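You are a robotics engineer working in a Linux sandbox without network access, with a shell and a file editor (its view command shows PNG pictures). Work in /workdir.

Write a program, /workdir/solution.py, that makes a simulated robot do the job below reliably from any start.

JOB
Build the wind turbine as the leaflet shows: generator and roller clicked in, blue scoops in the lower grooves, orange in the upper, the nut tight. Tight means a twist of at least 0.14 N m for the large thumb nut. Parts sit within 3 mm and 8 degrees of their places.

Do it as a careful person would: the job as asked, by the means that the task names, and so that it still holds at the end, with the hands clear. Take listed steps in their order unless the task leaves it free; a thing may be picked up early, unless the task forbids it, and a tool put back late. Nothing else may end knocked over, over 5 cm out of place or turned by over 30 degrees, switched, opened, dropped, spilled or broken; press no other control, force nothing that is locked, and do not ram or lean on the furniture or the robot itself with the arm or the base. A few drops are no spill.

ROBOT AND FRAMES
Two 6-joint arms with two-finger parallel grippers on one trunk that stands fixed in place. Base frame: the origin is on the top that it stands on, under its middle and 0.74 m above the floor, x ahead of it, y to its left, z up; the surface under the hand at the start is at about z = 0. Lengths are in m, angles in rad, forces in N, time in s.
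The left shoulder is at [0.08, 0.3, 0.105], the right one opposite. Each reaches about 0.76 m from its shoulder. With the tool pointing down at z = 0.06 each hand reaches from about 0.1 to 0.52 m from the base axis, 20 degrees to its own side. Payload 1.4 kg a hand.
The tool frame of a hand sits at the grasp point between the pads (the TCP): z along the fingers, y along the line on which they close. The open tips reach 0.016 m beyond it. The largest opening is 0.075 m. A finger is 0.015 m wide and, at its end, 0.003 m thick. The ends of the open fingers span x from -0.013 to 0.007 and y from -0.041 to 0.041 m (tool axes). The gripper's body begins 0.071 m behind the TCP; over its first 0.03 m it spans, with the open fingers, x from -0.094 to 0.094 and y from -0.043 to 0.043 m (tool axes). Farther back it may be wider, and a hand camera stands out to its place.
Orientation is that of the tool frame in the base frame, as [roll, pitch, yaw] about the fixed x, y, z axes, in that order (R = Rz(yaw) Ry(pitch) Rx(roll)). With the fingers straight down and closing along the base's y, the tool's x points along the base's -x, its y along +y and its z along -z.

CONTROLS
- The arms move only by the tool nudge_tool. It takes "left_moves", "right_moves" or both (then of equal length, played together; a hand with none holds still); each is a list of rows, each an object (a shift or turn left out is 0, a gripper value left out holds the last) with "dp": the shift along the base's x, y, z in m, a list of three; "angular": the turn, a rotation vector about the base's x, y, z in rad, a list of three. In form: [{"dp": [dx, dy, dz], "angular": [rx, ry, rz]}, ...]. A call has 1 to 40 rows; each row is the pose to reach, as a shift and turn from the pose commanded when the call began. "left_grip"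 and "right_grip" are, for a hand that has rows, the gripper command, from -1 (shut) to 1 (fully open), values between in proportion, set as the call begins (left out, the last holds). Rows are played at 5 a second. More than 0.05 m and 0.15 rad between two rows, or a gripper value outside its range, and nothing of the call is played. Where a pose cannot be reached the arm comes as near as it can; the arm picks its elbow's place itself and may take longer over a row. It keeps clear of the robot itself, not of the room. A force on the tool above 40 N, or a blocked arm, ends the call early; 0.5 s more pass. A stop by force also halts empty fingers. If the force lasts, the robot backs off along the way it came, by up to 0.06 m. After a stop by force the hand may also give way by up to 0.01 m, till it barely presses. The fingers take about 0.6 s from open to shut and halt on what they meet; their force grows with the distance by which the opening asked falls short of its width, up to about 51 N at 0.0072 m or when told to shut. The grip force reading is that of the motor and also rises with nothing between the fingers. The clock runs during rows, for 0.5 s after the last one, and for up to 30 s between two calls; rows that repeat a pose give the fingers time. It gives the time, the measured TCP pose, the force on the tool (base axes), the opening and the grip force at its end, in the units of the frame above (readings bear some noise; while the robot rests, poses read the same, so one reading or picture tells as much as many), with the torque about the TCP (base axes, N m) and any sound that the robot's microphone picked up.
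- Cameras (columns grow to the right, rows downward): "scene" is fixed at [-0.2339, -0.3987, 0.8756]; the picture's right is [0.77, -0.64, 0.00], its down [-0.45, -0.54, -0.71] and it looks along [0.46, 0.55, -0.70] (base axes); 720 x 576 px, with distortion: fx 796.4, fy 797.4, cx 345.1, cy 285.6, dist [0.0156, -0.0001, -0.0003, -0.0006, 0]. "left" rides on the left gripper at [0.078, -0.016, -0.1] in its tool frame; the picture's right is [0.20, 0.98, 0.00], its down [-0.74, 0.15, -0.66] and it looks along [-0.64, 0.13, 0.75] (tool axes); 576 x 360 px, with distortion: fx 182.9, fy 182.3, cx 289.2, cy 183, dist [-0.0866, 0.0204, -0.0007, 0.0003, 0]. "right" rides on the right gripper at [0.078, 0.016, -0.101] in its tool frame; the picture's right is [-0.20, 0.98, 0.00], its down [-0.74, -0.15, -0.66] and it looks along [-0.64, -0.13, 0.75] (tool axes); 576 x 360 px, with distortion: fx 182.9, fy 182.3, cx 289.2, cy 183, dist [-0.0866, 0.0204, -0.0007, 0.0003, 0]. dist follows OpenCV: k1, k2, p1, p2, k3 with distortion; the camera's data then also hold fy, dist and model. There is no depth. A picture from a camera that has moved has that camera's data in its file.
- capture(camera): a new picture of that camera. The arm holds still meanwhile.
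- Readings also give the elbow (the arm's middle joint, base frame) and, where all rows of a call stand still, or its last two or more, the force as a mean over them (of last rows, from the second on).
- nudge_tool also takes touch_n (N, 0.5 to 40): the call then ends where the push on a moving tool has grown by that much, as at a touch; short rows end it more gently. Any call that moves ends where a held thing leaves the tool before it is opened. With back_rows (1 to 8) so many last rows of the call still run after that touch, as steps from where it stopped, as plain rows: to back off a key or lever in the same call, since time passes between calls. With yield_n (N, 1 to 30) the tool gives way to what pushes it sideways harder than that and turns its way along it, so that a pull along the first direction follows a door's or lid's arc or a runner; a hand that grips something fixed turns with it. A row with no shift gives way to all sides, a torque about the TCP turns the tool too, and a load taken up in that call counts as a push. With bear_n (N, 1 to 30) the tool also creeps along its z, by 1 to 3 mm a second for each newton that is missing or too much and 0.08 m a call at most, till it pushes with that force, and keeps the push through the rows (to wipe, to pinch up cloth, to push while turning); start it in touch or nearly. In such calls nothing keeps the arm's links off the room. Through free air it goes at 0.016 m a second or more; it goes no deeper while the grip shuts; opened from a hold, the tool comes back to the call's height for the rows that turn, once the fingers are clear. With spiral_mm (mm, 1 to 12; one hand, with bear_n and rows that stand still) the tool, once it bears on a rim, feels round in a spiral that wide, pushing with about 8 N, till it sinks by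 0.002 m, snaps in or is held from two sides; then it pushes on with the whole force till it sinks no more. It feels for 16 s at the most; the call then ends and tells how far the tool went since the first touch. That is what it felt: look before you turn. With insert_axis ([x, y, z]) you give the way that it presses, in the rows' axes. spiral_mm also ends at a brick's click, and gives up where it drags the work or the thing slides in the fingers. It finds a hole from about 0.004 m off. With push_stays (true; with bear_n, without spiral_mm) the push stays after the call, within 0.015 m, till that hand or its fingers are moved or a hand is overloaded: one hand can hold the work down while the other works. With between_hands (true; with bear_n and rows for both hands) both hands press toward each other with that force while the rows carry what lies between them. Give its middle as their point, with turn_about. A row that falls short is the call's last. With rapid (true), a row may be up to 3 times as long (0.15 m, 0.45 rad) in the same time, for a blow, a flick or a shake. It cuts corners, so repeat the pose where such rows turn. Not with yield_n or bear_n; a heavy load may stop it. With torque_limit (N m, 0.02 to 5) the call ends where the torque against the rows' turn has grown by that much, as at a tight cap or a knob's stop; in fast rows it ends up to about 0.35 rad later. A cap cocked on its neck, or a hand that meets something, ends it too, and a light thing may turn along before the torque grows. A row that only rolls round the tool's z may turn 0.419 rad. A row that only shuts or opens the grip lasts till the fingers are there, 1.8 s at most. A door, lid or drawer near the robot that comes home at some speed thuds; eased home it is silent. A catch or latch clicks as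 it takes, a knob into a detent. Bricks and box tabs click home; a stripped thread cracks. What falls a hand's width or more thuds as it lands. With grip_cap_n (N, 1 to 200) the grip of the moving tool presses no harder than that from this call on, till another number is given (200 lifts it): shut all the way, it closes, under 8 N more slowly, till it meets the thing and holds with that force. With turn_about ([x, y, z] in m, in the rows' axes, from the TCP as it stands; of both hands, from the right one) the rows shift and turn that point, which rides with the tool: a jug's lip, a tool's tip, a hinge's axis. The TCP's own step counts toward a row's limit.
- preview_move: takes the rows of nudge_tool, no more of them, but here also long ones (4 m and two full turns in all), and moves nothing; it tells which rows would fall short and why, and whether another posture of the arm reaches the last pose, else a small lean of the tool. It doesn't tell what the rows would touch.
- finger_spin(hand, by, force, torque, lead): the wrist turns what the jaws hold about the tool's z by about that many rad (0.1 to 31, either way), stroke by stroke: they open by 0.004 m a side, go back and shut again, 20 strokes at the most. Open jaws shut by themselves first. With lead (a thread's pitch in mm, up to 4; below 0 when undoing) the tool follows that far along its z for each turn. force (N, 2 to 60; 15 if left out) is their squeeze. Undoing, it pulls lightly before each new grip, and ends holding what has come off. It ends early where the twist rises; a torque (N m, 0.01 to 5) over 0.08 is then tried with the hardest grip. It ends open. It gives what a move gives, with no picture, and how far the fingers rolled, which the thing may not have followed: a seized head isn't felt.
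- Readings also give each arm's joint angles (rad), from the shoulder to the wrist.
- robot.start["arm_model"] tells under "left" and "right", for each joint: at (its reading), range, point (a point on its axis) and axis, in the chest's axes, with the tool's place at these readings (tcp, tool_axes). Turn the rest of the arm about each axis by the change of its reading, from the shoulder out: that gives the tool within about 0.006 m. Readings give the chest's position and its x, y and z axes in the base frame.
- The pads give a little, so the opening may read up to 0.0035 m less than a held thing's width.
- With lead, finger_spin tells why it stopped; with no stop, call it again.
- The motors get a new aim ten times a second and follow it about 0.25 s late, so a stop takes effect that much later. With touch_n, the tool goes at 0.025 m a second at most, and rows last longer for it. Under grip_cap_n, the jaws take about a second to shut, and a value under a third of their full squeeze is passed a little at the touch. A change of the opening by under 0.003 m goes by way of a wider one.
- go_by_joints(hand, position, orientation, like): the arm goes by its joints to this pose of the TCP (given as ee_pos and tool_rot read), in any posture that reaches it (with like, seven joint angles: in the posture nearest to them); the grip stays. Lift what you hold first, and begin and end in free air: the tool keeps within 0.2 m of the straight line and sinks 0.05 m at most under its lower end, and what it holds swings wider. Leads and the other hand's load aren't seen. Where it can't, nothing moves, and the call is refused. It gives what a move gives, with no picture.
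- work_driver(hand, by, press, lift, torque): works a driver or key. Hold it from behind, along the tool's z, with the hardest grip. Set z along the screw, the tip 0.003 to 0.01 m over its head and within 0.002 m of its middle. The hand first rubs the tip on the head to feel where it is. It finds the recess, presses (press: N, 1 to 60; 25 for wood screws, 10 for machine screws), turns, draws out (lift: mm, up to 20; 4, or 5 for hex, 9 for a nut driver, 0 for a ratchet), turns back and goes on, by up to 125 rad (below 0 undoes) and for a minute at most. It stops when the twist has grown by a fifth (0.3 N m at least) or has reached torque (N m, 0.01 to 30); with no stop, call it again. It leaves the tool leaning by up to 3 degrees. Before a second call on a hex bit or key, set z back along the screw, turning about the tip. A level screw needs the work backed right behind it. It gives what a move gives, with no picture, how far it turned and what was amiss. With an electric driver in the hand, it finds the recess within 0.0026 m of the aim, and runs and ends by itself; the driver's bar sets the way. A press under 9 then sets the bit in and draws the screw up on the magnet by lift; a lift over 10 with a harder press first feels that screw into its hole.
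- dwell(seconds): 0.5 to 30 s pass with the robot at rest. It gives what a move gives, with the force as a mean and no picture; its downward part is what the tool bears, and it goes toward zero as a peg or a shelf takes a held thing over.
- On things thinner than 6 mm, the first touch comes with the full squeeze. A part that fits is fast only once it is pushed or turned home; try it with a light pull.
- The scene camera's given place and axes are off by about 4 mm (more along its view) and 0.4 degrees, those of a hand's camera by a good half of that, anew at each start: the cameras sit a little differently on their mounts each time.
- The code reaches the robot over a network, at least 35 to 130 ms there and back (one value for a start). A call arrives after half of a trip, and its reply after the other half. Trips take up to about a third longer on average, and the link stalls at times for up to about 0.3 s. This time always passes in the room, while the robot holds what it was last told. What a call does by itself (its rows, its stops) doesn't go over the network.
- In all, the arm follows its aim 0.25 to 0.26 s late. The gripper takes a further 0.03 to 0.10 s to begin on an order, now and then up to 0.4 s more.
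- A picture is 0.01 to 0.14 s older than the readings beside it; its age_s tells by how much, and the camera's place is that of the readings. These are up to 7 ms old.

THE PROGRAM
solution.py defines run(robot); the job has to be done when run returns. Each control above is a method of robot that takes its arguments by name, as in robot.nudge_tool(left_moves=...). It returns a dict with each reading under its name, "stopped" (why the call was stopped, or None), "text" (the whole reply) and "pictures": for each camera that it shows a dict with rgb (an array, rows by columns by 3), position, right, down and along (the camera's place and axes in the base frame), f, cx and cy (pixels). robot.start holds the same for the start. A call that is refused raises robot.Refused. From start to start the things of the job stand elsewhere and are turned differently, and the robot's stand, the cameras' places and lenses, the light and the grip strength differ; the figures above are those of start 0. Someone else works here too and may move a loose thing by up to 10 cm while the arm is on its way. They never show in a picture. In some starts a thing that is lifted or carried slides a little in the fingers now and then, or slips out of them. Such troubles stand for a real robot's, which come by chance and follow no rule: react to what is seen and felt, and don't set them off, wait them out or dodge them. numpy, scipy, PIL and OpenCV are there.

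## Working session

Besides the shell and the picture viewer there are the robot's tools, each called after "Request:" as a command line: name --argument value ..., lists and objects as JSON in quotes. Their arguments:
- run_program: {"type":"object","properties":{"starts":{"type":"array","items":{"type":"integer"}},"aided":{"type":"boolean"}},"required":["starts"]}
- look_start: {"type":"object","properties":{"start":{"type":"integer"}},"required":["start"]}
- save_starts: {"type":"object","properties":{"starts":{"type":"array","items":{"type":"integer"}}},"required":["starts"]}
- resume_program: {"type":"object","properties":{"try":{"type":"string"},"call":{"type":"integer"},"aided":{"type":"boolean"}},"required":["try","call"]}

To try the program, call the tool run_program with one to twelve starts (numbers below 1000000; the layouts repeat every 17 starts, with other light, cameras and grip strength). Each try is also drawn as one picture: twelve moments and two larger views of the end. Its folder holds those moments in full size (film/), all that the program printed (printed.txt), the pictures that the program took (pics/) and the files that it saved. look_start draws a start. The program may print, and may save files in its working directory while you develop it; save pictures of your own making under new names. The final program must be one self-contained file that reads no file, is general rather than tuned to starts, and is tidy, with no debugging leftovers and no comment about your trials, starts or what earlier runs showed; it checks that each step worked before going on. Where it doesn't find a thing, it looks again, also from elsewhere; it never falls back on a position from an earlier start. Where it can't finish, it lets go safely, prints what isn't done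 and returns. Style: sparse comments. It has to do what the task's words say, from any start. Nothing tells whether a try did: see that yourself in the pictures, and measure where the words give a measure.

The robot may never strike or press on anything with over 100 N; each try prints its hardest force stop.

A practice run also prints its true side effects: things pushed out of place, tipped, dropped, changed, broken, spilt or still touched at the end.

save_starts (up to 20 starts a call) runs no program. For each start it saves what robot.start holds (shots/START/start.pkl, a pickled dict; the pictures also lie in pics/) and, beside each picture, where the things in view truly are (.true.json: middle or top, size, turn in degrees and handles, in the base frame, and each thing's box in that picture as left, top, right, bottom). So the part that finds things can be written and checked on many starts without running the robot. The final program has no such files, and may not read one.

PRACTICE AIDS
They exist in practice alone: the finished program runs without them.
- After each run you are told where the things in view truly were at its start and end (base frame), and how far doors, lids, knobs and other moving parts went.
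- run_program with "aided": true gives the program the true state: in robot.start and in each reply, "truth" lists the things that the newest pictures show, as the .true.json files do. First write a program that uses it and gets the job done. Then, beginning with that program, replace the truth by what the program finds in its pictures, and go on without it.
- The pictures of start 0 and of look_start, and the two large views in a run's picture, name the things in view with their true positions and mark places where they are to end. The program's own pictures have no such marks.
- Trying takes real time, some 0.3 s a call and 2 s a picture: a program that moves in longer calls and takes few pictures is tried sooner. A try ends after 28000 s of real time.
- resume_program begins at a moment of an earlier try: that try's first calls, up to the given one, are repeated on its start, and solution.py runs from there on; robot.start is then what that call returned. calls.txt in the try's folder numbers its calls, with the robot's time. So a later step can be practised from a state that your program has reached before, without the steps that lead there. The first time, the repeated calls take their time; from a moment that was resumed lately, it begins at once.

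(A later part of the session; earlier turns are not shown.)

View /workdir/tmp/a.png

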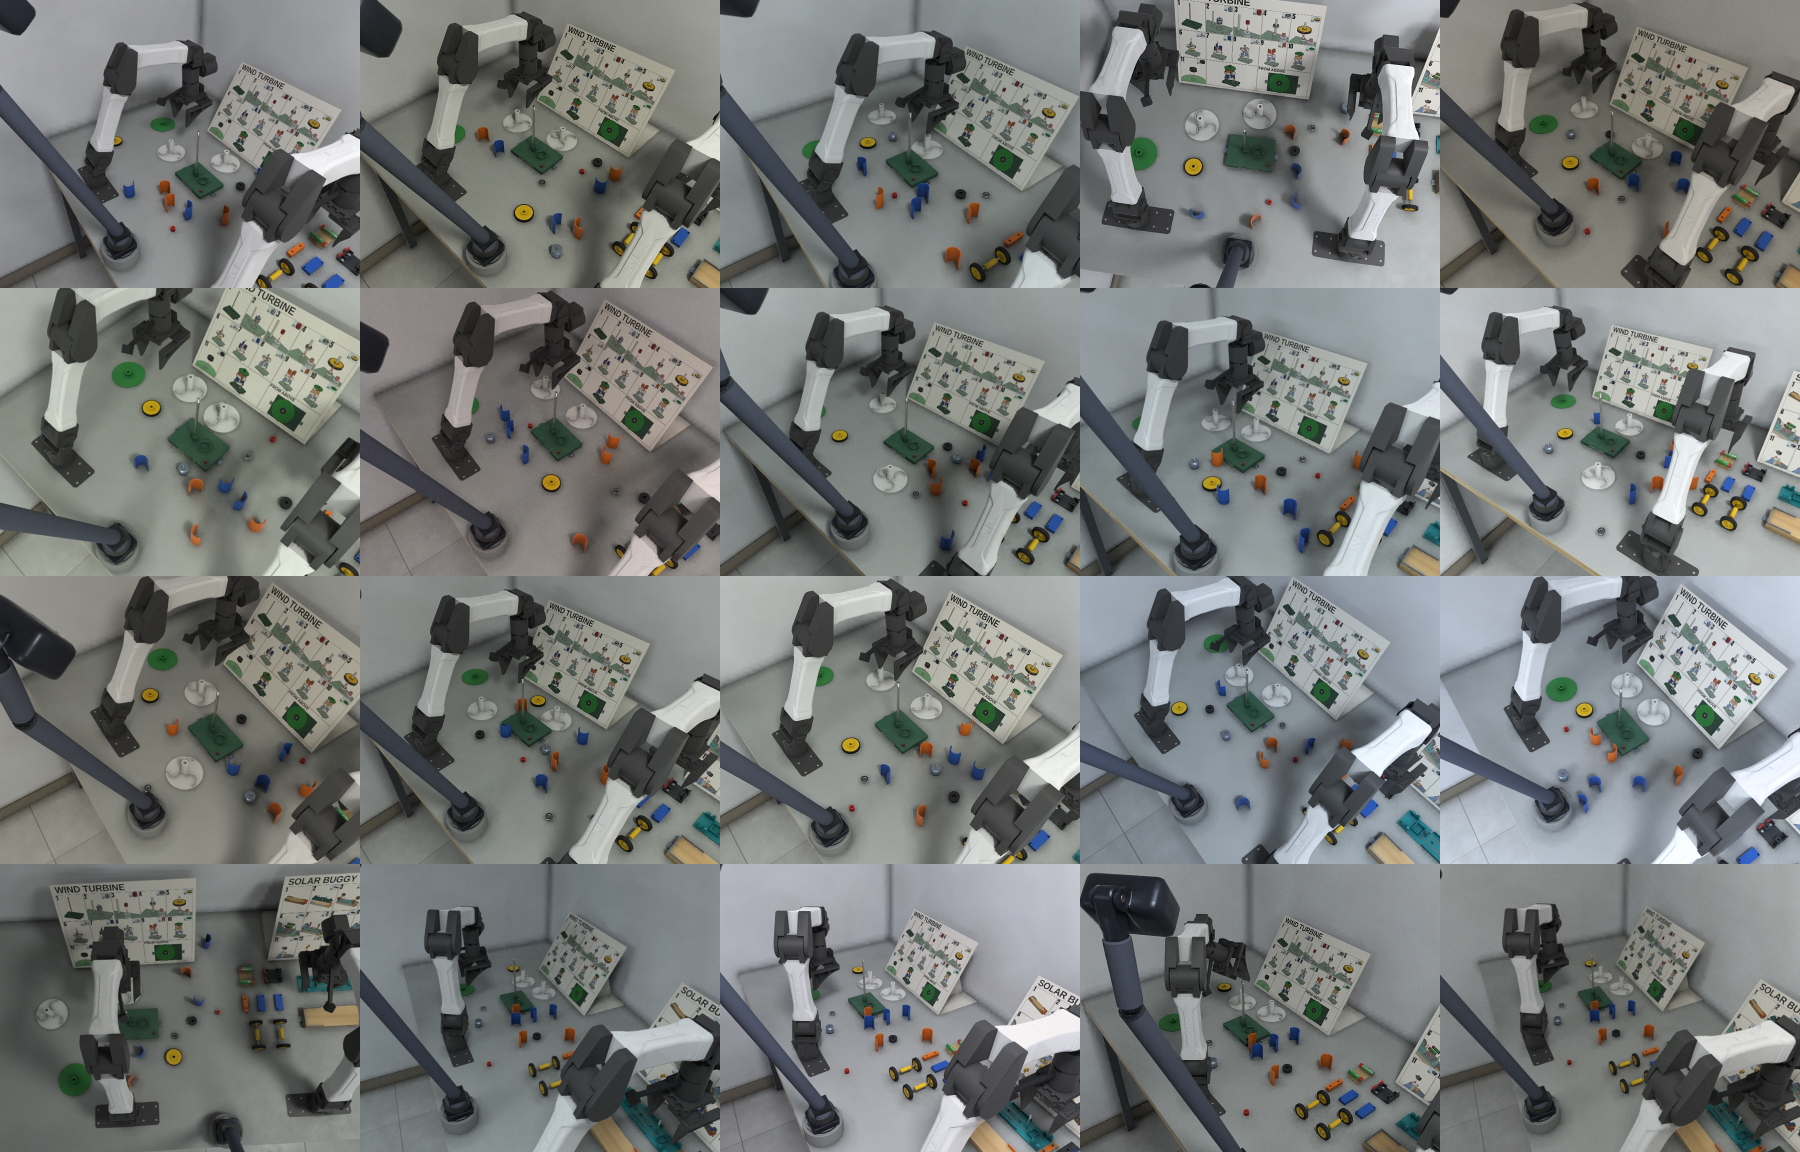

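```bash
mkdir -p /workdir/dev && cd /workdir && cat > dev/a_core.py <<'EOF'
"""Builds the wind turbine kit in the order of its leaflet."""
import itertools

import cv2
import numpy as np
from scipy.spatial.transform import Rotation

MM = 0.001
DEG = np.pi / 180
UP = np.array([0.0, 0.0, 1.0])


# ---------------------------------------------------------------- geometry

def rot_x(a):
    c, s = np.cos(a), np.sin(a)
    return np.array([[1, 0, 0], [0, c, -s], [0, s, c]])


def rot_y(a):
    c, s = np.cos(a), np.sin(a)
    return np.array([[c, 0, s], [0, 1, 0], [-s, 0, c]])


def rot_z(a):
    c, s = np.cos(a), np.sin(a)
    return np.array([[c, -s, 0], [s, c, 0], [0, 0, 1]])


def rot_exp(v):
    return cv2.Rodrigues(np.array(v, float))[0]


def rot_log(R):
    return Rotation.from_matrix(R).as_rotvec()


def wrap(a, period=2 * np.pi):
    return (a + period / 2) % period - period / 2


def norm(v):
    return np.sqrt(np.sum(np.square(v), axis=-1))


def unit(v):
    return v / np.maximum(norm(v), 1e-12)[..., None]


def heading(v):
    return np.arctan2(v[1], v[0])


def polar(a, r=1.0, z=0.0):
    return np.stack(np.broadcast_arrays(r * np.cos(a), r * np.sin(a), z), -1)


class Pose:
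    def __init__(self, p=(0, 0, 0), R=None):
        self.p = np.array(p, float)
        self.R = np.eye(3) if R is None else R

    def __matmul__(self, other):
        return Pose(self.p + self.R @ other.p, self.R @ other.R)

    def __call__(self, points):
        return np.asarray(points, float) @ self.R.T + self.p

    def inv(self):
        return Pose(-self.p @ self.R, self.R.T)

    def local(self, points):
        return (points - self.p) @ self.R

    def shifted(self, d):
        return Pose(self.p + d, self.R)

    def raised(self, dz):
        return self.shifted(dz * UP)

    def plus(self, step):
        """Shift by step[:3] and turn about the own origin by step[3:], both in outer axes."""
        return Pose(self.p + step[:3], rot_exp(step[3:]) @ self.R)

    def minus(self, other):
        return np.r_[self.p - other.p, rot_log(self.R @ other.R.T)]

    @property
    def yaw(self):
        return heading(self.R[:, 0])

    @property
    def lean(self):
        return np.arccos(np.clip(self.R[2, 2], -1, 1))


def upright(p, yaw=0.0):
    return Pose(p, rot_z(yaw))


# -------------------------------------------------------------- kinematics

FINGERS_DOWN = np.diag([-1.0, 1.0, -1.0])
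LINKS = np.array([[0.02, 0, 0], [0, 0, 0.264], [0.245, 0, 0.06], [0, 0, -0.074], [0, 0, 0], [-0.044, 0, -0.1663]])
JOINT_AXES = (2, 1, 1, 1, 0, 2)
JOINT_LOW = np.array([-2.58, -1.536, -1.536, -3.107, -1.536, -2.059])
JOINT_HIGH = np.array([2.58, 2.059, 1.483, -0.035, 1.536, 2.059])
SIDE = {'left': 1, 'right': -1}


def hand_rotation(yaw, tilt):
    """Pads upright, the camera looking along yaw, the fingers leaning that way by tilt."""
    return rot_z(yaw) @ rot_y(-tilt) @ FINGERS_DOWN


def arm_root(hand):
    return np.array([0.06, 0.3 * SIDE[hand], 0.105])


def forward(hand, q):
    """Tool pose, joint points and joint axes."""
    p, R = arm_root(hand), np.eye(3)
    points, axes = np.empty((6, 3)), np.empty((6, 3))
    for j, axis in enumerate(JOINT_AXES):
        points[j], axes[j] = p, R[:, axis]
        R = R @ (rot_x, rot_y, rot_z)[axis](q[j])
        p = p + R @ LINKS[j]
    return Pose(p, R @ FINGERS_DOWN), points, axes


def inverse(hand, pose):
    """Joint angles with the elbow up, or None beyond reach. Limits are not applied."""
    R = pose.R @ FINGERS_DOWN
    wrist = pose.p - R @ LINKS[5] - arm_root(hand)
    q1 = heading(wrist)
    M = rot_z(-q1) @ R
    pitch, q5, q6 = np.arctan2(M[0, 2], M[2, 2]), -np.arcsin(np.clip(M[1, 2], -1, 1)), np.arctan2(M[1, 0], M[1, 1])
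    r = np.hypot(wrist[0], wrist[1]) - LINKS[0, 0] - LINKS[3, 2] * np.sin(pitch)
    z = wrist[2] - LINKS[3, 2] * np.cos(pitch)
    upper, fore = norm(LINKS[1]), norm(LINKS[2])
    cosine = (r * r + z * z - upper ** 2 - fore ** 2) / (2 * upper * fore)
    if abs(cosine) >= 1:
        return None
    bend = np.arccos(cosine)
    q2 = np.arctan2(r, z) - np.arctan2(fore * np.sin(bend), upper + fore * cosine)
    q3 = bend - np.arctan2(LINKS[2, 0], LINKS[2, 2])
    return np.array([q1, q2, q3, pitch - q2 - q3, q5, q6])


def joint_room(q):
    """Least distance to a joint's end or to the outstretched elbow."""
    if q is None:
        return -1.0
    return min(np.min(q - JOINT_LOW), np.min(JOINT_HIGH - q), q[2] + 1.05)


def jacobian(hand, q, point=None):
    pose, points, axes = forward(hand, q)
    return np.vstack([np.cross(axes, (pose.p if point is None else point) - points).T, axes.T])
EOF
cat > dev/x_probe.py <<'EOF'
import sys, pickle, time
sys.path.insert(0,'/workdir/dev')
from a_core import *
np.set_printoptions(precision=2,suppress=True,linewidth=200)
class A:
    def __init__(s,robot,hand,log):
        s.robot=robot;s.hand=hand;s.log=log;s.take(robot.start);s.cmd=s.read
    def take(s,r):
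        s.r=r;s.read=Pose(r[s.hand+'_ee_pos'],Rotation.from_euler('xyz',r[s.hand+'_tool_rot']).as_matrix());s.F=np.array(r[s.hand+'_contact_force'])
    def rows(s,poses,grip=None,**k):
        rows=[]
        for p in poses:
            d=p.minus(s.cmd);rows.append({'dp':d[:3].tolist(),'angular':d[3:].tolist()})
        k[s.hand+'_moves']=rows
        if grip is not None:k[s.hand+'_grip']=grip
        r=s.robot.nudge_tool(**k);s.take(r);s.cmd=poses[-1]
        if r['stopped']:print('STOP',r['stopped'])
        return r
    def go(s,T,still=0,**k):
        q0=inverse(s.hand,s.cmd);q1=inverse(s.hand,T)
        if joint_room(q1)<0.0: print('unreachable',T.p,q1);return False
        n=1
        while True:
            ps=[forward(s.hand,q0+(q1-q0)*i/n)[0] for i in range(n+1)]
            ds=np.array([b.minus(a) for a,b in zip(ps,ps[1:])])
            if norm(ds[:,:3]).max()<0.04 and norm(ds[:,3:]).max()<0.14:break
            n+=1
        s.rows(ps[1:]+[ps[-1]]*still,**k);return True
    def show(s,tag=''):
        e=s.read.minus(s.cmd);print(tag,'t',s.r['time'],'p',s.read.p*1000,'err',e[:3]*1000,e[3:]/DEG,'dq',(inverse(s.hand,s.read)-inverse(s.hand,s.cmd))*1000,'F',s.F,s.r[s.hand+'_wrist_torque'])
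    def snap(s,cam=None,tag=''):
        cam=cam or s.hand
        r=s.robot.capture(camera=cam);s.log.append(dict(cam=cam,pic=r['pictures'][cam],read={k:v for k,v in s.r.items() if k!='pictures'},truth=r.get('truth'),tag=tag))
def T(x,y,z,yaw,tilt): return Pose((x,y,z),hand_rotation(yaw*DEG,tilt*DEG))
EOF
cat > solution.py <<'EOF'
import sys
sys.path.insert(0,'/workdir/dev')
from x_probe import *
def run(robot):
    log=[];L=A(robot,'left',log);R=A(robot,'right',log)
    L.show('start')
    L.rows([L.cmd]);L.show('zero')
    L.rows([L.cmd]);L.show('zero')
    L.go(T(.36,.33,.12,0,20));L.show('go')
    for i in range(3): L.take(robot.dwell(seconds=1));L.show('dwell')
    for i in range(4): L.rows([L.cmd]);L.show('zero')
    for ax in range(3):
        for sgn in (1,-1):
            for i in range(8):
                L.rows([L.cmd.shifted(np.eye(3)[ax]*sgn*.0005)]);L.show(f'ax{ax} {sgn}')
    for i in range(6):
        L.rows([L.cmd.raised(.002*k*(1 if i<3 else -1)) for k in range(1,6)]);L.show('z 10mm')
    for i in range(4):
        L.rows([L.cmd.raised(.002*min(k,5)*(1 if i<2 else -1)) for k in range(1,16)]);L.show('z 10mm still')
EOF
```

```text
(no output)
```

Request:
run_program --starts '[3]'

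```text
start 3: the program ran to its end; ended at 76 s after 68 calls; force stops 0; side effects: none; picture: runs/005_start3/film.png
truly, at the start (base frame, m): ball bearing middle [0.404, -0.166, 0.004], turned -41.0 degrees; drive wheel middle [0.229, 0.172, 0.007], turned 137.0 degrees; rotor plate middle [0.365, 0.173, 0.028], turned 131.0 degrees; blue scoop middle [0.087, 0.132, 0.026], turned 87.0 degrees; blue scoop middle [0.163, -0.138, 0.026], turned 25.0 degrees; blue scoop middle [0.256, -0.133, 0.026], turned -145.0 degrees; rotor plate middle [0.429, 0.001, 0.028], turned 94.0 degrees; orange scoop middle [0.375, -0.102, 0.026], turned -122.0 degrees; orange scoop middle [0.094, -0.032, 0.026], turned -33.0 degrees; orange scoop middle [0.38, -0.264, 0.026], turned -168.0 degrees; rotor disc middle [0.247, 0.341, 0.007], turned 22.0 degrees; generator middle [0.484, -0.263, 0.018], turned 86.0 degrees; drive roller middle [0.155, -0.065, 0.006], turned 120.0 degrees; large thumb nut middle [0.32, -0.121, 0.008], turned 35.0 degrees; solar battery middle [0.421, -0.368, 0.011], turned 90.0 degrees; bumper middle [0.345, -0.355, 0.007], turned -90.0 degrees
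truly, at the end (base frame, m): ball bearing middle [0.404, -0.166, 0.004], turned -41.0 degrees; drive wheel middle [0.229, 0.172, 0.007], turned 137.0 degrees; rotor plate middle [0.365, 0.173, 0.028], turned 131.0 degrees; blue scoop middle [0.087, 0.132, 0.026], turned 87.0 degrees; blue scoop middle [0.163, -0.138, 0.026], turned 25.0 degrees; blue scoop middle [0.256, -0.133, 0.026], turned -145.0 degrees; rotor plate middle [0.429, 0.001, 0.028], turned 94.0 degrees; orange scoop middle [0.375, -0.102, 0.026], turned -122.0 degrees; orange scoop middle [0.094, -0.032, 0.026], turned -33.0 degrees; orange scoop middle [0.38, -0.264, 0.026], turned -168.0 degrees; rotor disc middle [0.247, 0.341, 0.007], turned 22.0 degrees; generator middle [0.484, -0.263, 0.018], turned 86.0 degrees; drive roller middle [0.155, -0.065, 0.006], turned 120.0 degrees; large thumb nut middle [0.32, -0.121, 0.008], turned 35.0 degrees; solar battery middle [0.421, -0.368, 0.011], turned 90.0 degrees; bumper middle [0.345, -0.355, 0.007], turned -90.0 degrees
.89  3.62  0.12] F [2.9 1.6 0.2] [0.03, -0.03, -0.03]
ax2 -1 t 47.3 p [361.1 330.3 122.9] err [1.1 0.3 0.4] [0.19 0.   0.04] dq [-1.4   3.97 -5.35  1.07  3.86  0.77] F [ 1.7  1.5 -0.4] [0.04, -0.02, -0.04]
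ax2 -1 t 48.2 p [361.  330.4 122.6] err [1.  0.4 0.6] [0.19 0.   0.04] dq [-1.02  3.61 -5.81  1.89  3.73  0.41] F [3.1 0.9 2.3] [0.0, 0.03, -0.03]
ax2 -1 t 49.0 p [361.  330.4 122.6] err [1.  0.4 1.1] [0.19 0.   0.04] dq [-1.02  3.57 -7.75  3.88  3.73  0.41] F [2.  1.1 2.3] [0.02, -0.02, 0.01]
ax2 -1 t 49.8 p [360.2 330.3 122.1] err [0.2 0.3 1.1] [0.19 0.12 0.09] dq [-1.26  2.3  -6.85  6.2   4.34  1.5 ] F [2.  0.5 1.4] [0.01, -0.02, -0.01]
ax2 -1 t 50.7 p [360.1 330.8 121.7] err [0.1 0.8 1.2] [0.19 0.18 0.16] dq [ 0.39  3.01 -8.08  7.74  4.28  1.04] F [2.4 0.2 2.8] [0.09, 0.05, -0.03]
ax2 -1 t 51.5 p [358.4 330.7 120.2] err [-1.6  0.7  0.2] [0.19 0.52 0.22] dq [ 0.25  2.07 -4.15 10.68  5.25  1.91] F [4.6 1.  1.8] [0.02, 0.05, 0.0]
z 10mm t 53.2 p [361.5 330.8 128.9] err [ 1.5  0.8 -1.1] [ 0.19 -0.11  0.16] dq [ 0.19  3.84  1.04 -7.21  3.87  1.4 ] F [-1.7  0.  -3.5] [0.05, -0.1, 0.01]
z 10mm t 54.8 p [361.6 331.2 139.5] err [ 1.6  1.2 -0.5] [ 0.19 -0.23  0.16] dq [ 1.66  2.48  0.29 -7.04  3.16  0.09] F [-3.1 -0.1 -4. ] [0.07, -0.05, 0.03]
z 10mm t 56.5 p [361.7 331.3 150.1] err [1.7 1.3 0.1] [ 0.3 -0.4  0.2] dq [ 1.    0.04  0.77 -8.29  5.09  0.82] F [-5.8 -0.7 -3.7] [0.04, -0.08, 0.0]
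z 10mm t 58.1 p [357.4 330.4 140.2] err [-2.6  0.4  0.2] [0.09 0.81 0.12] dq [ 0.47  3.12 -5.94 16.63  3.34  0.58] F [3.8 0.  2.5] [0.01, 0.1, -0.02]
z 10mm t 59.7 p [357.3 330.2 129.9] err [-2.7  0.2 -0.1] [0.09 0.81 0.12] dq [-0.19  2.54 -4.18 15.43  3.56  1.2 ] F [6.  0.5 3.7] [-0.02, 0.06, 0.01]
z 10mm t 61.4 p [357.6 329.9 120.9] err [-2.4 -0.1  0.9] [0.09 0.69 0.12] dq [-1.22  1.56 -6.91 17.12  3.7   2.24] F [3.6 0.6 1.3] [0.01, 0.12, 0.0]
z 10mm still t 65.0 p [361.  330.5 129.7] err [ 1.   0.5 -0.3] [ 0.19 -0.17  0.04] dq [-0.49  0.96  0.78 -5.02  3.25  0.02] F [-2.3  0.7 -2.8] [0.02, -0.07, -0.04]
z 10mm still t 68.6 p [361.4 331.  139.6] err [ 1.4  1.  -0.4] [ 0.19 -0.17  0.16] dq [ 0.98  2.57 -0.35 -5.51  3.5   0.69] F [-3.5 -1.  -3.1] [0.04, -0.08, 0.0]
z 10mm still t 72.3 p [358.5 330.  130.7] err [-1.5  0.   0.7] [0.19 0.52 0.1 ] dq [-2.13  2.28 -6.33 12.64  5.37  2.26] F [1.6 0.5 1.9] [0.02, 0.07, -0.01]
z 10mm still t 76.0 p [357.8 330.1 120. ] err [-2.2  0.1  0. ] [0.14 0.58 0.14] dq [-1.06  0.59 -2.1  11.2   4.45  2.15] F [2.7 0.2 2. ] [-0.03, 0.07, 0.01]
```

```bash
cd /workdir && cat $(ls -d runs/* | tail -1)/printed.txt | head -45
```

```text
start t 0.0 p [399.7 296.6 130.6] err [0. 0. 0.] [0. 0. 0.] dq [0. 0. 0. 0. 0. 0.] F [-2.1  0.   0.9] [0.0, -0.04, 0.01]
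zero t 0.8 p [399.7 296.4 130.7] err [ 0.  -0.2  0.1] [ 0.   -0.11 -0.  ] dq [-0.53 -2.02  2.18 -2.16  0.03  0.53] F [-0.4 -1.2  0.2] [0.04, -0.01, 0.0]
zero t 1.7 p [399.8 296.4 130.7] err [ 0.1 -0.2  0.1] [ 0.   -0.11 -0.  ] dq [-0.53 -1.58  1.55 -1.97  0.03  0.53] F [-0.6  0.   0.6] [0.0, -0.01, -0.02]
go t 3.0 p [353.8 329.7 120.3] err [-6.2 -0.3  0.3] [-0.1   1.72  0.75] dq [-0.23  3.71 -9.13 35.09  5.71 12.1 ] F [ 4.3 -0.6  1.9] [0.01, 0.07, 0.08]
dwell t 4.6 p [357.6 329.7 120.4] err [-2.4 -0.3  0.4] [0.08 0.69 0.75] dq [-2.44  1.4  -4.74 14.76  7.73 13.78] F [5.3 0.7 1.9] [0.06, 0.07, 0.07]
dwell t 6.2 p [357.6 329.7 120.3] err [-2.4 -0.3  0.3] [0.08 0.69 0.75] dq [-2.44  1.41 -4.36 14.37  7.73 13.78] F [ 4.2 -0.2  1.5] [0.01, 0.08, 0.06]
dwell t 7.9 p [357.5 329.7 120.3] err [-2.5 -0.3  0.3] [0.08 0.69 0.75] dq [-2.4   1.04 -4.   14.38  7.72 13.74] F [4.1 0.4 1.7] [0.03, 0.1, 0.03]
zero t 8.7 p [357.5 329.7 120.3] err [-2.5 -0.3  0.3] [0.08 0.69 0.75] dq [-2.4   1.04 -4.   14.38  7.72 13.74] F [ 3.8 -0.5  1.6] [0.0, 0.09, 0.07]
zero t 9.5 p [357.5 329.7 120.3] err [-2.5 -0.3  0.3] [0.08 0.69 0.75] dq [-2.4   1.04 -4.   14.38  7.72 13.74] F [3.8 1.5 1.5] [0.03, 0.09, 0.05]
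zero t 10.4 p [357.4 329.7 120.3] err [-2.6 -0.3  0.3] [0.08 0.69 0.75] dq [-2.36  0.66 -3.63 14.4   7.7  13.71] F [ 3.3 -0.6  0.7] [0.02, 0.13, 0.06]
zero t 11.2 p [357.4 329.7 120.3] err [-2.6 -0.3  0.3] [0.08 0.69 0.75] dq [-2.36  0.66 -3.63 14.4   7.7  13.71] F [3.7 0.3 1.2] [0.01, 0.07, 0.06]
ax0 1 t 12.1 p [357.7 329.6 119.9] err [-2.8 -0.4 -0.1] [0.08 0.69 0.64] dq [-2.54 -0.07 -1.36 12.9   7.1  11.99] F [4.5 0.1 2.7] [0.0, 0.08, 0.09]
ax0 1 t 12.9 p [358.4 329.7 119.3] err [-2.6 -0.3 -0.7] [0.08 0.69 0.64] dq [-2.26  0.8   0.19 10.5   7.01 11.73] F [-4.4 -0.1 -2. ] [0.03, 0.08, 0.07]
ax0 1 t 13.7 p [358.5 329.7 119.3] err [-3.  -0.3 -0.7] [0.08 0.63 0.64] dq [-2.06 -1.62  2.66  9.45  6.85 11.57] F [-3.8 -0.8 -2. ] [0.04, 0.08, 0.06]
ax0 1 t 14.6 p [358.7 330.2 119.7] err [-3.3  0.2 -0.3] [0.08 0.63 0.75] dq [-0.31 -2.61  2.03 11.07  6.93 11.81] F [-4.7 -1.8 -3.5] [0.04, 0.1, 0.05]
ax0 1 t 15.4 p [358.8 330.2 119.7] err [-3.7  0.2 -0.3] [0.08 0.63 0.75] dq [-0.17 -4.12  3.49 11.13  6.88 11.67] F [-5.1 -1.1 -2.9] [0.02, 0.06, 0.06]
ax0 1 t 16.3 p [360.3 330.1 120.2] err [-2.7  0.1  0.2] [0.08 0.46 0.75] dq [-0.71 -3.17  1.05  9.61  6.81 12.27] F [-5.1 -1.  -4. ] [0.04, 0.04, 0.05]
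ax0 1 t 17.1 p [361.1 330.3 119.9] err [-2.4  0.3 -0.1] [0.08 0.58 0.64] dq [-0.14 -0.08 -1.05 10.69  6.12  9.79] F [-5.2 -0.5 -3.2] [0.0, 0.09, 0.02]
ax0 1 t 17.9 p [361.2 330.3 120. ] err [-2.8  0.3  0. ] [0.08 0.58 0.64] dq [ 0.   -1.6   0.03 11.13  6.07  9.65] F [-5.5 -0.8 -2.4] [-0.01, 0.08, 0.04]
ax0 -1 t 18.8 p [361.3 330.3 120. ] err [-2.2  0.3  0. ] [0.08 0.52 0.64] dq [-0.16 -0.25 -1.13  9.94  6.04  9.83] F [-4.9 -0.9 -2.2] [0.04, 0.06, 0.08]
ax0 -1 t 19.6 p [361.1 330.7 120.1] err [-1.9  0.7  0.1] [0.08 0.52 0.7 ] dq [ 1.06  1.03 -2.77 10.3   5.97  9.62] F [ 1.9 -0.7  1.4] [0.01, 0.06, 0.06]
ax0 -1 t 20.5 p [361.1 330.7 120.1] err [-1.4  0.7  0.1] [0.08 0.52 0.7 ] dq [ 0.88  2.91 -4.59 10.23  6.03  9.79] F [ 2.5 -0.6  1. ] [0.0, 0.11, 0.05]
ax0 -1 t 21.3 p [361.  330.5 120.3] err [-1.   0.5  0.3] [0.08 0.52 0.7 ] dq [ 0.05  4.31 -6.73 10.94  6.31 10.58] F [ 4.  -0.2  0.5] [-0.01, 0.06, 0.04]
ax0 -1 t 22.1 p [360.7 330.3 119.8] err [-0.8  0.3 -0.2] [0.08 0.58 0.64] dq [-0.72  5.96 -6.48 10.05  6.32 10.33] F [ 4.2 -0.5  1.8] [-0.02, 0.06, 0.07]
ax0 -1 t 23.0 p [359.2 330.1 118.9] err [-1.8  0.1 -1.1] [0.08 0.69 0.69] dq [-1.21  4.02 -1.32  8.79  6.99 11.68] F [5.2 0.7 2.7] [0.01, 0.05, 0.05]
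ax0 -1 t 23.8 p [359.1 330.1 118.8] err [-1.4  0.1 -1.2] [0.08 0.69 0.69] dq [-1.36  5.54 -2.38  8.32  7.04 11.81] F [5.2 0.  1.9] [0.03, 0.09, 0.06]
ax0 -1 t 24.7 p [358.5 329.9 119. ] err [-1.5 -0.1 -1. ] [0.08 0.69 0.69] dq [-2.02  5.05 -2.7   9.1   7.26 12.44] F [5.9 0.5 2.7] [0.01, 0.06, 0.04]
ax1 1 t 25.5 p [358.1 330.4 118.2] err [-1.9 -0.1 -1.8] [0.08 0.81 0.75] dq [-2.03  5.45 -0.19  8.16  7.79 13.33] F [ 4.4 -0.5  2.5] [0.01, 0.09, 0.09]
ax1 1 t 26.4 p [358.  331.5 118.2] err [-2.   0.5 -1.8] [0.08 0.69 0.75] dq [ 0.2   3.51  1.96  6.    6.9  11.28] F [ 3.4 -1.2 -1. ] [0.0, 0.07, 0.08]
ax1 1 t 27.2 p [358.  331.5 118.2] err [-2.   0.  -1.8] [0.08 0.69 0.75] dq [-1.54  3.29  2.18  5.95  7.49 12.91] F [ 1.7 -0.3  0.7] [0.06, 0.08, 0.07]
ax1 1 t 28.0 p [357.8 332.6 118.2] err [-2.2  0.6 -1.8] [0.08 0.69 0.75] dq [ 0.62  2.8   2.64  6.02  6.79 10.86] F [ 0.1 -2.1 -2.6] [0.02, 0.06, 0.09]
ax1 1 t 28.9 p [357.9 332.6 118.3] err [-2.1  0.1 -1.7] [0.19 0.69 0.68] dq [-2.21  2.77  2.3   6.17  9.08 11.65] F [-1.7 -1.5 -2.1] [0.05, 0.07, 0.07]
ax1 1 t 29.7 p [358.  332.7 118.4] err [-2.  -0.3 -1.6] [0.19 0.69 0.68] dq [-3.64  2.94  1.74  6.5   9.57 12.99] F [-0.7 -0.9 -2.5] [0.05, 0.04, 0.09]
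ax1 1 t 30.5 p [357.9 333.1 118.4] err [-2.1 -0.4 -1.6] [0.19 0.69 0.68] dq [-3.94  2.51  2.16  6.49  9.69 13.28] F [ 3.2 -0.4  1.7] [0.02, 0.09, 0.03]
ax1 1 t 31.4 p [358.2 333.6 118.8] err [-1.8 -0.4 -1.2] [0.19 0.58 0.68] dq [-3.94  1.76  1.59  5.8   9.51 13.33] F [ 0.8 -0.3 -2.6] [0.06, -0.01, 0.09]
ax1 -1 t 32.2 p [358.3 333.5 118.6] err [-1.7  0.  -1.4] [0.19 0.58 0.68] dq [-2.59  2.36  1.8   5.04  9.05 12.07] F [-0.8 -1.3 -2.4] [0.01, 0.06, 0.02]
ax1 -1 t 33.0 p [358.3 333.5 118.7] err [-1.7  0.5 -1.3] [0.19 0.58 0.68] dq [-0.86  2.59  1.18  5.5   8.46 10.44] F [ 0.  -1.6 -1.7] [0.03, 0.06, 0.05]
ax1 -1 t 33.9 p [358.4 332.8 119. ] err [-1.6  0.3 -1. ] [0.19 0.63 0.56] dq [-1.56  3.77 -1.29  7.84  8.11  9.18] F [ 0.6 -0.8 -1.8] [0.0, 0.04, 0.02]
ax1 -1 t 34.7 p [358.4 332.4 118.9] err [-1.6  0.4 -1.1] [0.19 0.63 0.45] dq [-1.11  3.85 -0.99  7.53  7.28  6.88] F [ 0.4  0.1 -0.7] [0.04, 0.05, 0.07]
ax1 -1 t 35.6 p [358.4 332.4 118.9] err [-1.6  0.9 -1.1] [0.19 0.63 0.45] dq [ 0.62  4.08 -1.21  7.59  6.69  5.24] F [ 1.1  0.8 -0.4] [0.04, 0.06, 0.05]
ax1 -1 t 36.4 p [358.7 332.  119.2] err [-1.3  1.  -0.8] [0.19 0.52 0.39] dq [ 1.03  3.42 -1.47  6.57  6.01  3.99] F [-0.8 -0.4 -3.7] [0.02, 0.01, 0.04]
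ax1 -1 t 37.2 p [358.7 331.7 118.8] err [-1.3  1.2 -1.2] [0.19 0.58 0.39] dq [ 1.66  4.46 -1.04  6.12  5.89  3.36] F [-0.5  0.1 -1.1] [0.05, 0.06, 0.05]
ax1 -1 t 38.1 p [358.8 331.2 118.8] err [-1.2  1.2 -1.2] [0.19 0.52 0.28] dq [ 1.79  3.95 -0.4   5.07  5.07  1.4 ] F [0.4 0.8 0. ] [0.03, 0.04, 0.0]
ax2 1 t 38.9 p [358.8 330.8 119.3] err [-1.2  0.8 -1.2] [0.19 0.52 0.16] dq [ 0.5   3.8  -0.26  5.1   4.83  0.73] F [ 1.   2.  -1.2] [0.06, 0.05, 0.0]
ax2 1 t 39.8 p [358.8 330.9 119.5] err [-1.2  0.9 -1.5] [0.19 0.52 0.28] dq [0.75 3.85 0.89 3.85 5.42 2.38] F [ 1.   0.6 -3.1] [0.02, 0.02, 0.01]
```

```bash
cd /workdir && cat > solution.py <<'EOF'
import sys
sys.path.insert(0,'/workdir/dev')
from x_probe import *
def run(robot):
    log=[];L=A(robot,'left',log);R=A(robot,'right',log)
    rng=np.random.default_rng(0)
    L.snap('scene')
    def look(a,x,y,yaw,tilt,z,ahead,tag):
        p=T(x+ahead*np.cos(yaw*DEG),y+ahead*np.sin(yaw*DEG),z,yaw,tilt)
        hi=Pose([*p.p[:2],max(z,.11)],p.R)
        if joint_room(inverse(a.hand,hi))<0.02 or joint_room(inverse(a.hand,p))<0.02: print('skip',tag);return
        a.go(hi);a.go(p,still=3);a.snap(tag=tag);a.go(hi)
    for yaw in (-60,-35,-10):
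        look(L,.229,.172,yaw,30,.05,0.0,'wheel')
        look(L,.229,.172,yaw,5,.05,0.0,'wheel')
    for yaw in (-30,0):
        look(L,.365,.173,yaw,25,.09,0.03,'plate')
        look(L,.365,.173,yaw,5,.09,0.03,'plate')
    look(L,.365,.173,0,10,.04,0.075,'plate')
    for yaw in (-30,40):
        look(L,.247,.341,yaw,30,.05,0.04,'disc')
        look(L,.247,.341,yaw,5,.05,0.04,'disc')
    for yaw in (-110,-80,-50):
        look(L,.087,.132,yaw,25,.085,0.02,'scoop')
    L.go(T(.25,.3,.12,0,10))
    for name,x,y in (('gen',.484,-.263),('bear',.404,-.166),('nut',.32,-.121),('roller',.155,-.065)):
        y0=heading([x-.06,y+.3])/DEG
        for dy,tilt in ((-25,35),(0,10),(10,35)):
            look(R,x,y,y0+dy,tilt,.085,0.02,name)
    R.go(T(.25,-.3,.12,0,10))
    for i in range(20):
        for a,sg,y0 in ((L,1,.22),(R,-1,.12)):
            while True:
                p=T(rng.uniform(.2,.45),sg*rng.uniform(y0,.36),rng.uniform(.1,.2),-sg*rng.uniform(-10,110),rng.uniform(-10,15))
                if joint_room(inverse(a.hand,p))>.03 and inverse(a.hand,p)[0]*sg>-.55:break
            a.go(p,still=3);a.snap(tag='rand')
    L.go(T(.25,.3,.15,0,10));R.go(T(.25,-.3,.15,0,10))
    L.go(T(.3,.3,.36,0,70));R.go(T(.3,-.3,.36,0,60))
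    L.go(T(.36,.06,.36,-40,70),still=2);L.snap('scene',tag='grip')
    for g in (1,-1,-.4):
      for yaw,tilt in ((-40,70),(0,70),(-90,60)):
        L.go(T(.36,.06,.36,yaw,tilt),still=4,grip=g)
        if R.go(T(.27,-.09,.38,80,50),still=2): R.snap(tag='grip')
        L.snap('scene',tag='grip')
      L.snap(tag='own')
    pickle.dump(log,open('log.pkl','wb'))
EOF
```

```text
(no output)
```

Request:
run_program --starts '[3]' --aided true

```text
start 3: the program ran to its end; ended at 268 s after 227 calls; force stops 0; side effects: none; picture: runs/006_start3/film.png
truly, at the start (base frame, m): ball bearing middle [0.404, -0.166, 0.004], turned -41.0 degrees; drive wheel middle [0.229, 0.172, 0.007], turned 137.0 degrees; rotor plate middle [0.365, 0.173, 0.028], turned 131.0 degrees; blue scoop middle [0.087, 0.132, 0.026], turned 87.0 degrees; blue scoop middle [0.163, -0.138, 0.026], turned 25.0 degrees; blue scoop middle [0.256, -0.133, 0.026], turned -145.0 degrees; rotor plate middle [0.429, 0.001, 0.028], turned 94.0 degrees; orange scoop middle [0.375, -0.102, 0.026], turned -122.0 degrees; orange scoop middle [0.094, -0.032, 0.026], turned -33.0 degrees; orange scoop middle [0.38, -0.264, 0.026], turned -168.0 degrees; rotor disc middle [0.247, 0.341, 0.007], turned 22.0 degrees; generator middle [0.484, -0.263, 0.018], turned 86.0 degrees; drive roller middle [0.155, -0.065, 0.006], turned 120.0 degrees; large thumb nut middle [0.32, -0.121, 0.008], turned 35.0 degrees; solar battery middle [0.421, -0.368, 0.011], turned 90.0 degrees; bumper middle [0.345, -0.355, 0.007], turned -90.0 degrees
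truly, at the end (base frame, m): ball bearing middle [0.404, -0.166, 0.004], turned -41.0 degrees; drive wheel middle [0.144, 0.213, 0.007], turned 136.0 degrees; rotor plate middle [0.365, 0.173, 0.028], turned 131.0 degrees; blue scoop middle [0.087, 0.132, 0.026], turned 87.0 degrees; rotor plate middle [0.429, 0.001, 0.028], turned 94.0 degrees; orange scoop middle [0.094, -0.032, 0.026], turned -33.0 degrees; orange scoop middle [0.38, -0.264, 0.026], turned -168.0 degrees; rotor disc middle [0.247, 0.341, 0.007], turned 22.0 degrees; generator middle [0.484, -0.263, 0.018], turned 86.0 degrees; drive roller middle [0.155, -0.065, 0.006], turned 120.0 degrees; wheel axle middle [0.235, -0.38, 0.022], turned -90.0 degrees; turbine leaflet middle [0.595, 0.064, 0.133], turned -90.0 degrees; bumper middle [0.345, -0.355, 0.007], turned -90.0 degrees; axle keeper middle [0.345, -0.41, 0.005], turned -90.0 degrees; solar battery middle [0.421, -0.368, 0.011], turned 90.0 degrees; wheel axle middle [0.235, -0.46, 0.022], turned -90.0 degrees
unreachable [ 0.27 -0.09  0.38] [ 0.53  0.07 -0.83  0.09  0.62  0.65]
unreachable [ 0.27 -0.09  0.38] [ 0.53  0.07 -0.83  0.09  0.62  0.65]
unreachable [0.36 0.06 0.36] [-0.37  0.41 -1.06  0.09 -0.94 -0.9 ]
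unreachable [ 0.27 -0.09  0.38] [ 0.53  0.07 -0.83  0.09  0.62  0.65]
unreachable [ 0.27 -0.09  0.38] [ 0.53  0.07 -0.83  0.09  0.62  0.65]
unreachable [ 0.27 -0.09  0.38] [ 0.53  0.07 -0.83  0.09  0.62  0.65]
unreachable [0.36 0.06 0.36] [-0.37  0.41 -1.06  0.09 -0.94 -0.9 ]
unreachable [ 0.27 -0.09  0.38] [ 0.53  0.07 -0.83  0.09  0.62  0.65]
unreachable [ 0.27 -0.09  0.38] [ 0.53  0.07 -0.83  0.09  0.62  0.65]
unreachable [ 0.27 -0.09  0.38] [ 0.53  0.07 -0.83  0.09  0.62  0.65]
unreachable [0.36 0.06 0.36] [-0.37  0.41 -1.06  0.09 -0.94 -0.9 ]
unreachable [ 0.27 -0.09  0.38] [ 0.53  0.07 -0.83  0.09  0.62  0.65]
```

```bash
cd /workdir && cat > dev/x_sheet.py <<'EOF'
import cv2,numpy as np
def sheet(ims,cols,path,labels=None):
    h=max(i.shape[0] for i in ims);w=max(i.shape[1] for i in ims)
    rows=-(-len(ims)//cols);S=np.zeros((rows*h,cols*w,3),np.uint8)
    for k,i in enumerate(ims):
        y,x=k//cols*h,k%cols*w;S[y:y+i.shape[0],x:x+i.shape[1]]=i
        if labels: cv2.putText(S,str(labels[k]),(x+3,y+14),0,.5,(255,255,0),1,cv2.LINE_AA)
    cv2.imwrite(path,S[:,:,::-1])
EOF
python3 -c "
import sys;sys.path.insert(0,'dev')
from x_sheet import *
import pickle
log=pickle.load(open('runs/006_start3/log.pkl','rb'))
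print([(i,e['cam'],e['tag']) for i,e in enumerate(log)])
k=[i for i,e in enumerate(log) if e['tag'] not in ('rand','grip','own','')]
sheet([log[i]['pic']['rgb'][:200,90:490] for i in k],4,'tmp/a.png',k)
"
```

```text
[(0, 'scene', ''), (1, 'left', 'wheel'), (2, 'left', 'wheel'), (3, 'left', 'wheel'), (4, 'left', 'wheel'), (5, 'left', 'wheel'), (6, 'left', 'wheel'), (7, 'left', 'plate'), (8, 'left', 'plate'), (9, 'left', 'plate'), (10, 'left', 'plate'), (11, 'left', 'plate'), (12, 'left', 'disc'), (13, 'left', 'disc'), (14, 'left', 'disc'), (15, 'left', 'disc'), (16, 'left', 'scoop'), (17, 'left', 'scoop'), (18, 'left', 'scoop'), (19, 'right', 'gen'), (20, 'right', 'gen'), (21, 'right', 'gen'), (22, 'right', 'bear'), (23, 'right', 'bear'), (24, 'right', 'bear'), (25, 'right', 'nut'), (26, 'right', 'nut'), (27, 'right', 'nut'), (28, 'right', 'roller'), (29, 'right', 'roller'), (30, 'right', 'roller'), (31, 'left', 'rand'), (32, 'right', 'rand'), (33, 'left', 'rand'), (34, 'right', 'rand'), (35, 'left', 'rand'), (36, 'right', 'rand'), (37, 'left', 'rand'), (38, 'right', 'rand'), (39, 'left', 'rand'), (40, 'right', 'rand'), (41, 'left', 'rand'), (42, 'right', 'rand'), (43, 'left', 'rand'), (44, 'right', 'rand'), (45, 'left', 'rand'), (46, 'right', 'rand'), (47, 'left', 'rand'), (48, 'right', 'rand'), (49, 'left', 'rand'), (50, 'right', 'rand'), (51, 'left', 'rand'), (52, 'right', 'rand'), (53, 'left', 'rand'), (54, 'right', 'rand'), (55, 'left', 'rand'), (56, 'right', 'rand'), (57, 'left', 'rand'), (58, 'right', 'rand'), (59, 'left', 'rand'), (60, 'right', 'rand'), (61, 'left', 'rand'), (62, 'right', 'rand'), (63, 'left', 'rand'), (64, 'right', 'rand'), (65, 'left', 'rand'), (66, 'right', 'rand'), (67, 'left', 'rand'), (68, 'right', 'rand'), (69, 'left', 'rand'), (70, 'right',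 'rand'), (71, 'scene', 'grip'), (72, 'scene', 'grip'), (73, 'scene', 'grip'), (74, 'scene', 'grip'), (75, 'left', 'own'), (76, 'scene', 'grip'), (77, 'scene', 'grip'), (78, 'scene', 'grip'), (79, 'left', 'own'), (80, 'scene', 'grip'), (81, 'scene', 'grip'), (82, 'scene', 'grip'), (83, 'left', 'own')]
```

View /workdir/tmp/a.png

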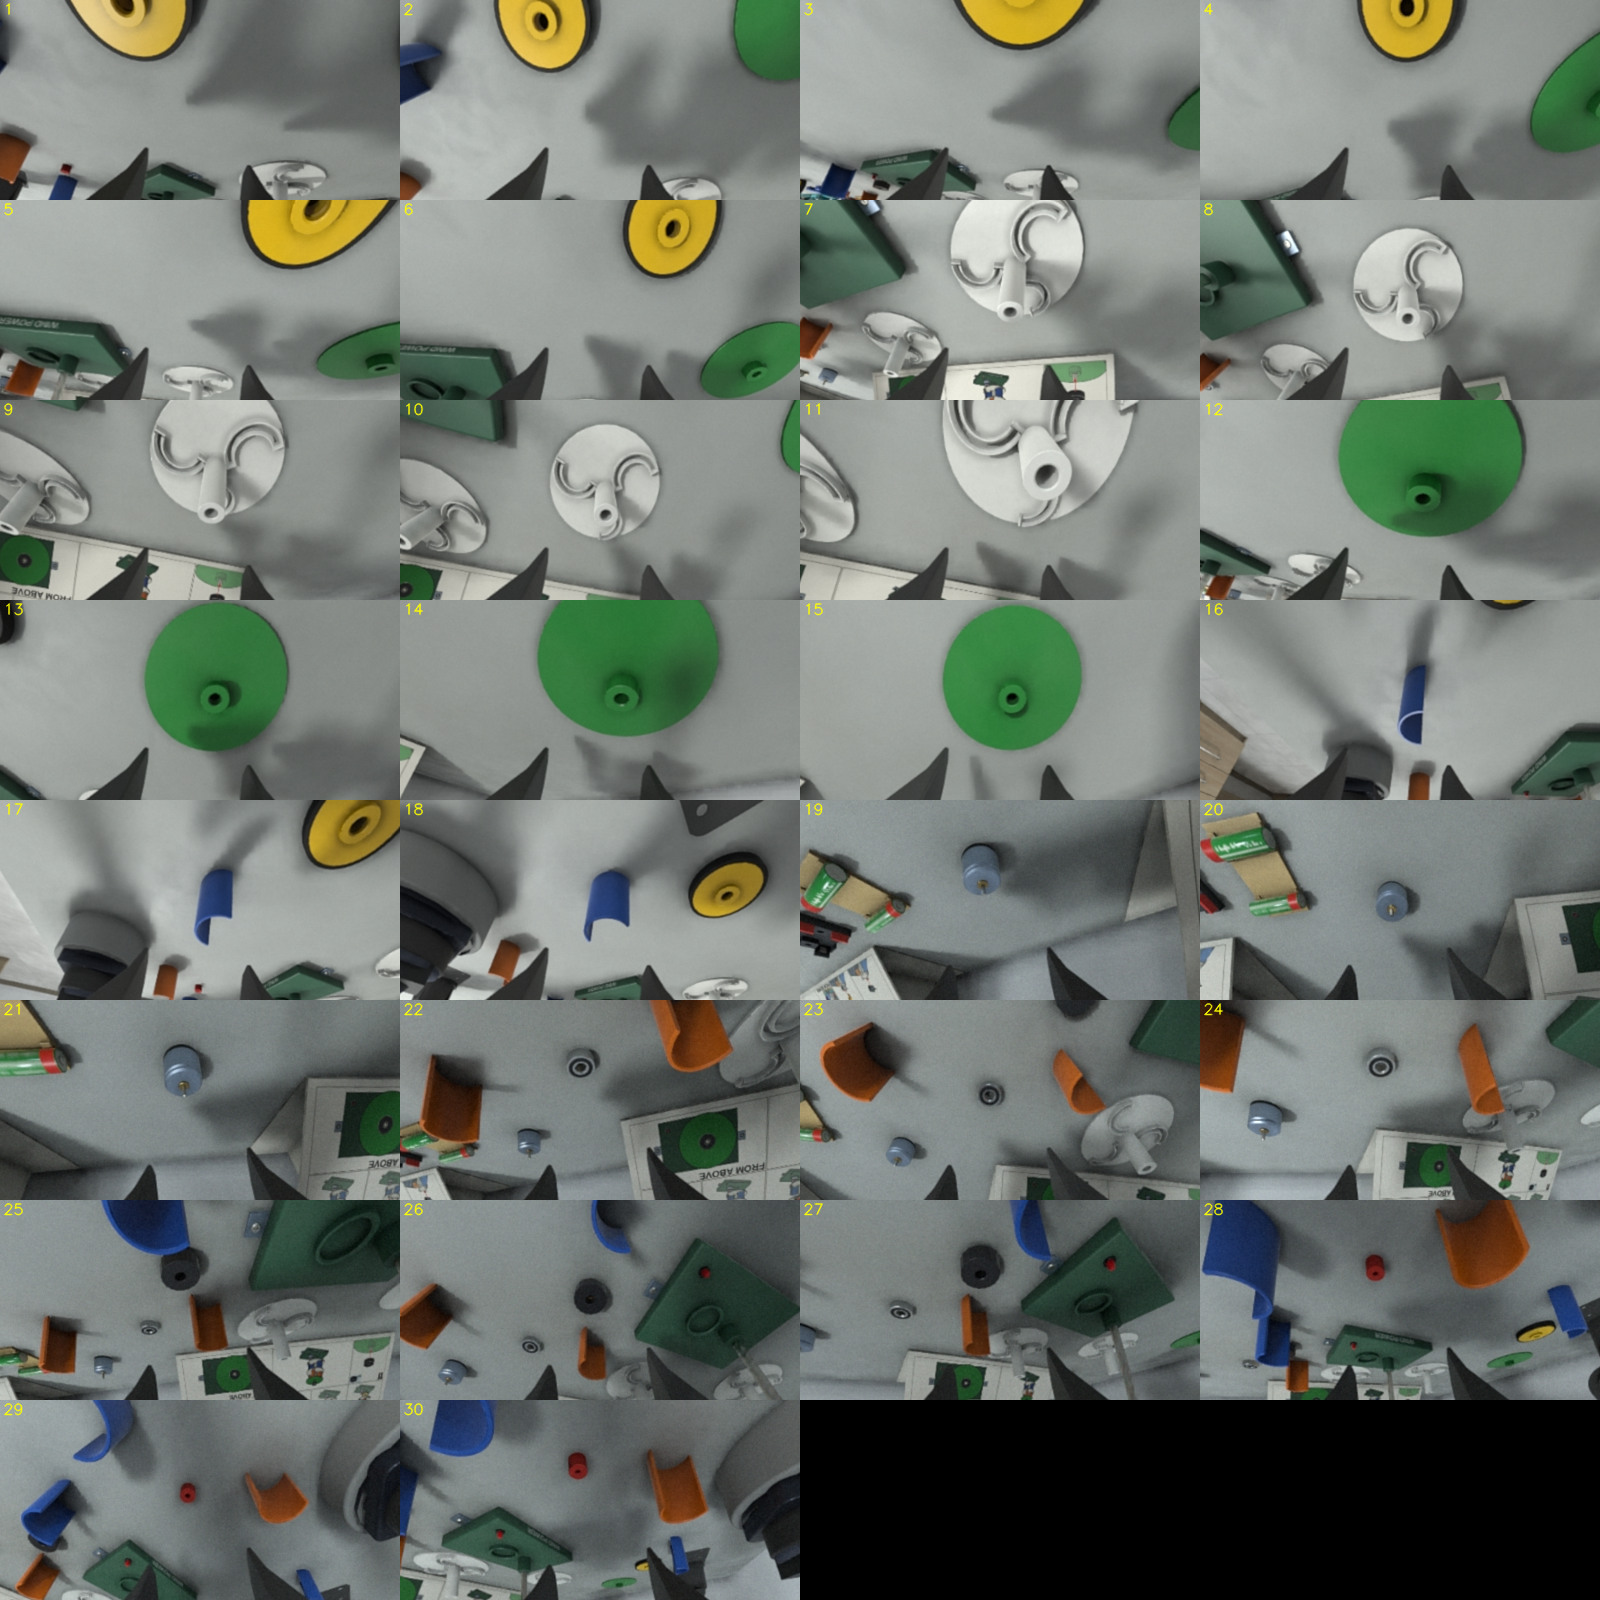

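```bash
cd /workdir && python3 -c "
import sys;sys.path.insert(0,'dev')
from x_sheet import *
import pickle
log=pickle.load(open('runs/006_start3/log.pkl','rb'))
def c(i,x,y,r): return cv2.resize(cv2.getRectSubPix(log[i]['pic']['rgb'],(2*r,2*r),(x,y)),(400,400),interpolation=cv2.INTER_CUBIC)[::-1,::-1]
ims=[c(9,308,60,75),c(7,308,55,75),c(11,310,50,50),c(21,273,70,30),c(19,271,70,30),c(22,271,62,22),c(27,270,67,28),c(30,267,66,18),c(2,232,30,55),c(16,302,104,45),c(26,400,115,80),c(13,305,97,40)]
sheet(ims,4,'tmp/a.png')
ims=[cv2.resize(log[i]['pic']['rgb'][40:290,330:580],None,fx=3,fy=3,interpolation=cv2.INTER_CUBIC) for i in (72,73,76,77)]
sheet([(255*(i/255)**.6).astype(np.uint8) for i in ims],2,'tmp/b.png')
"
```

```text
(no output)
```

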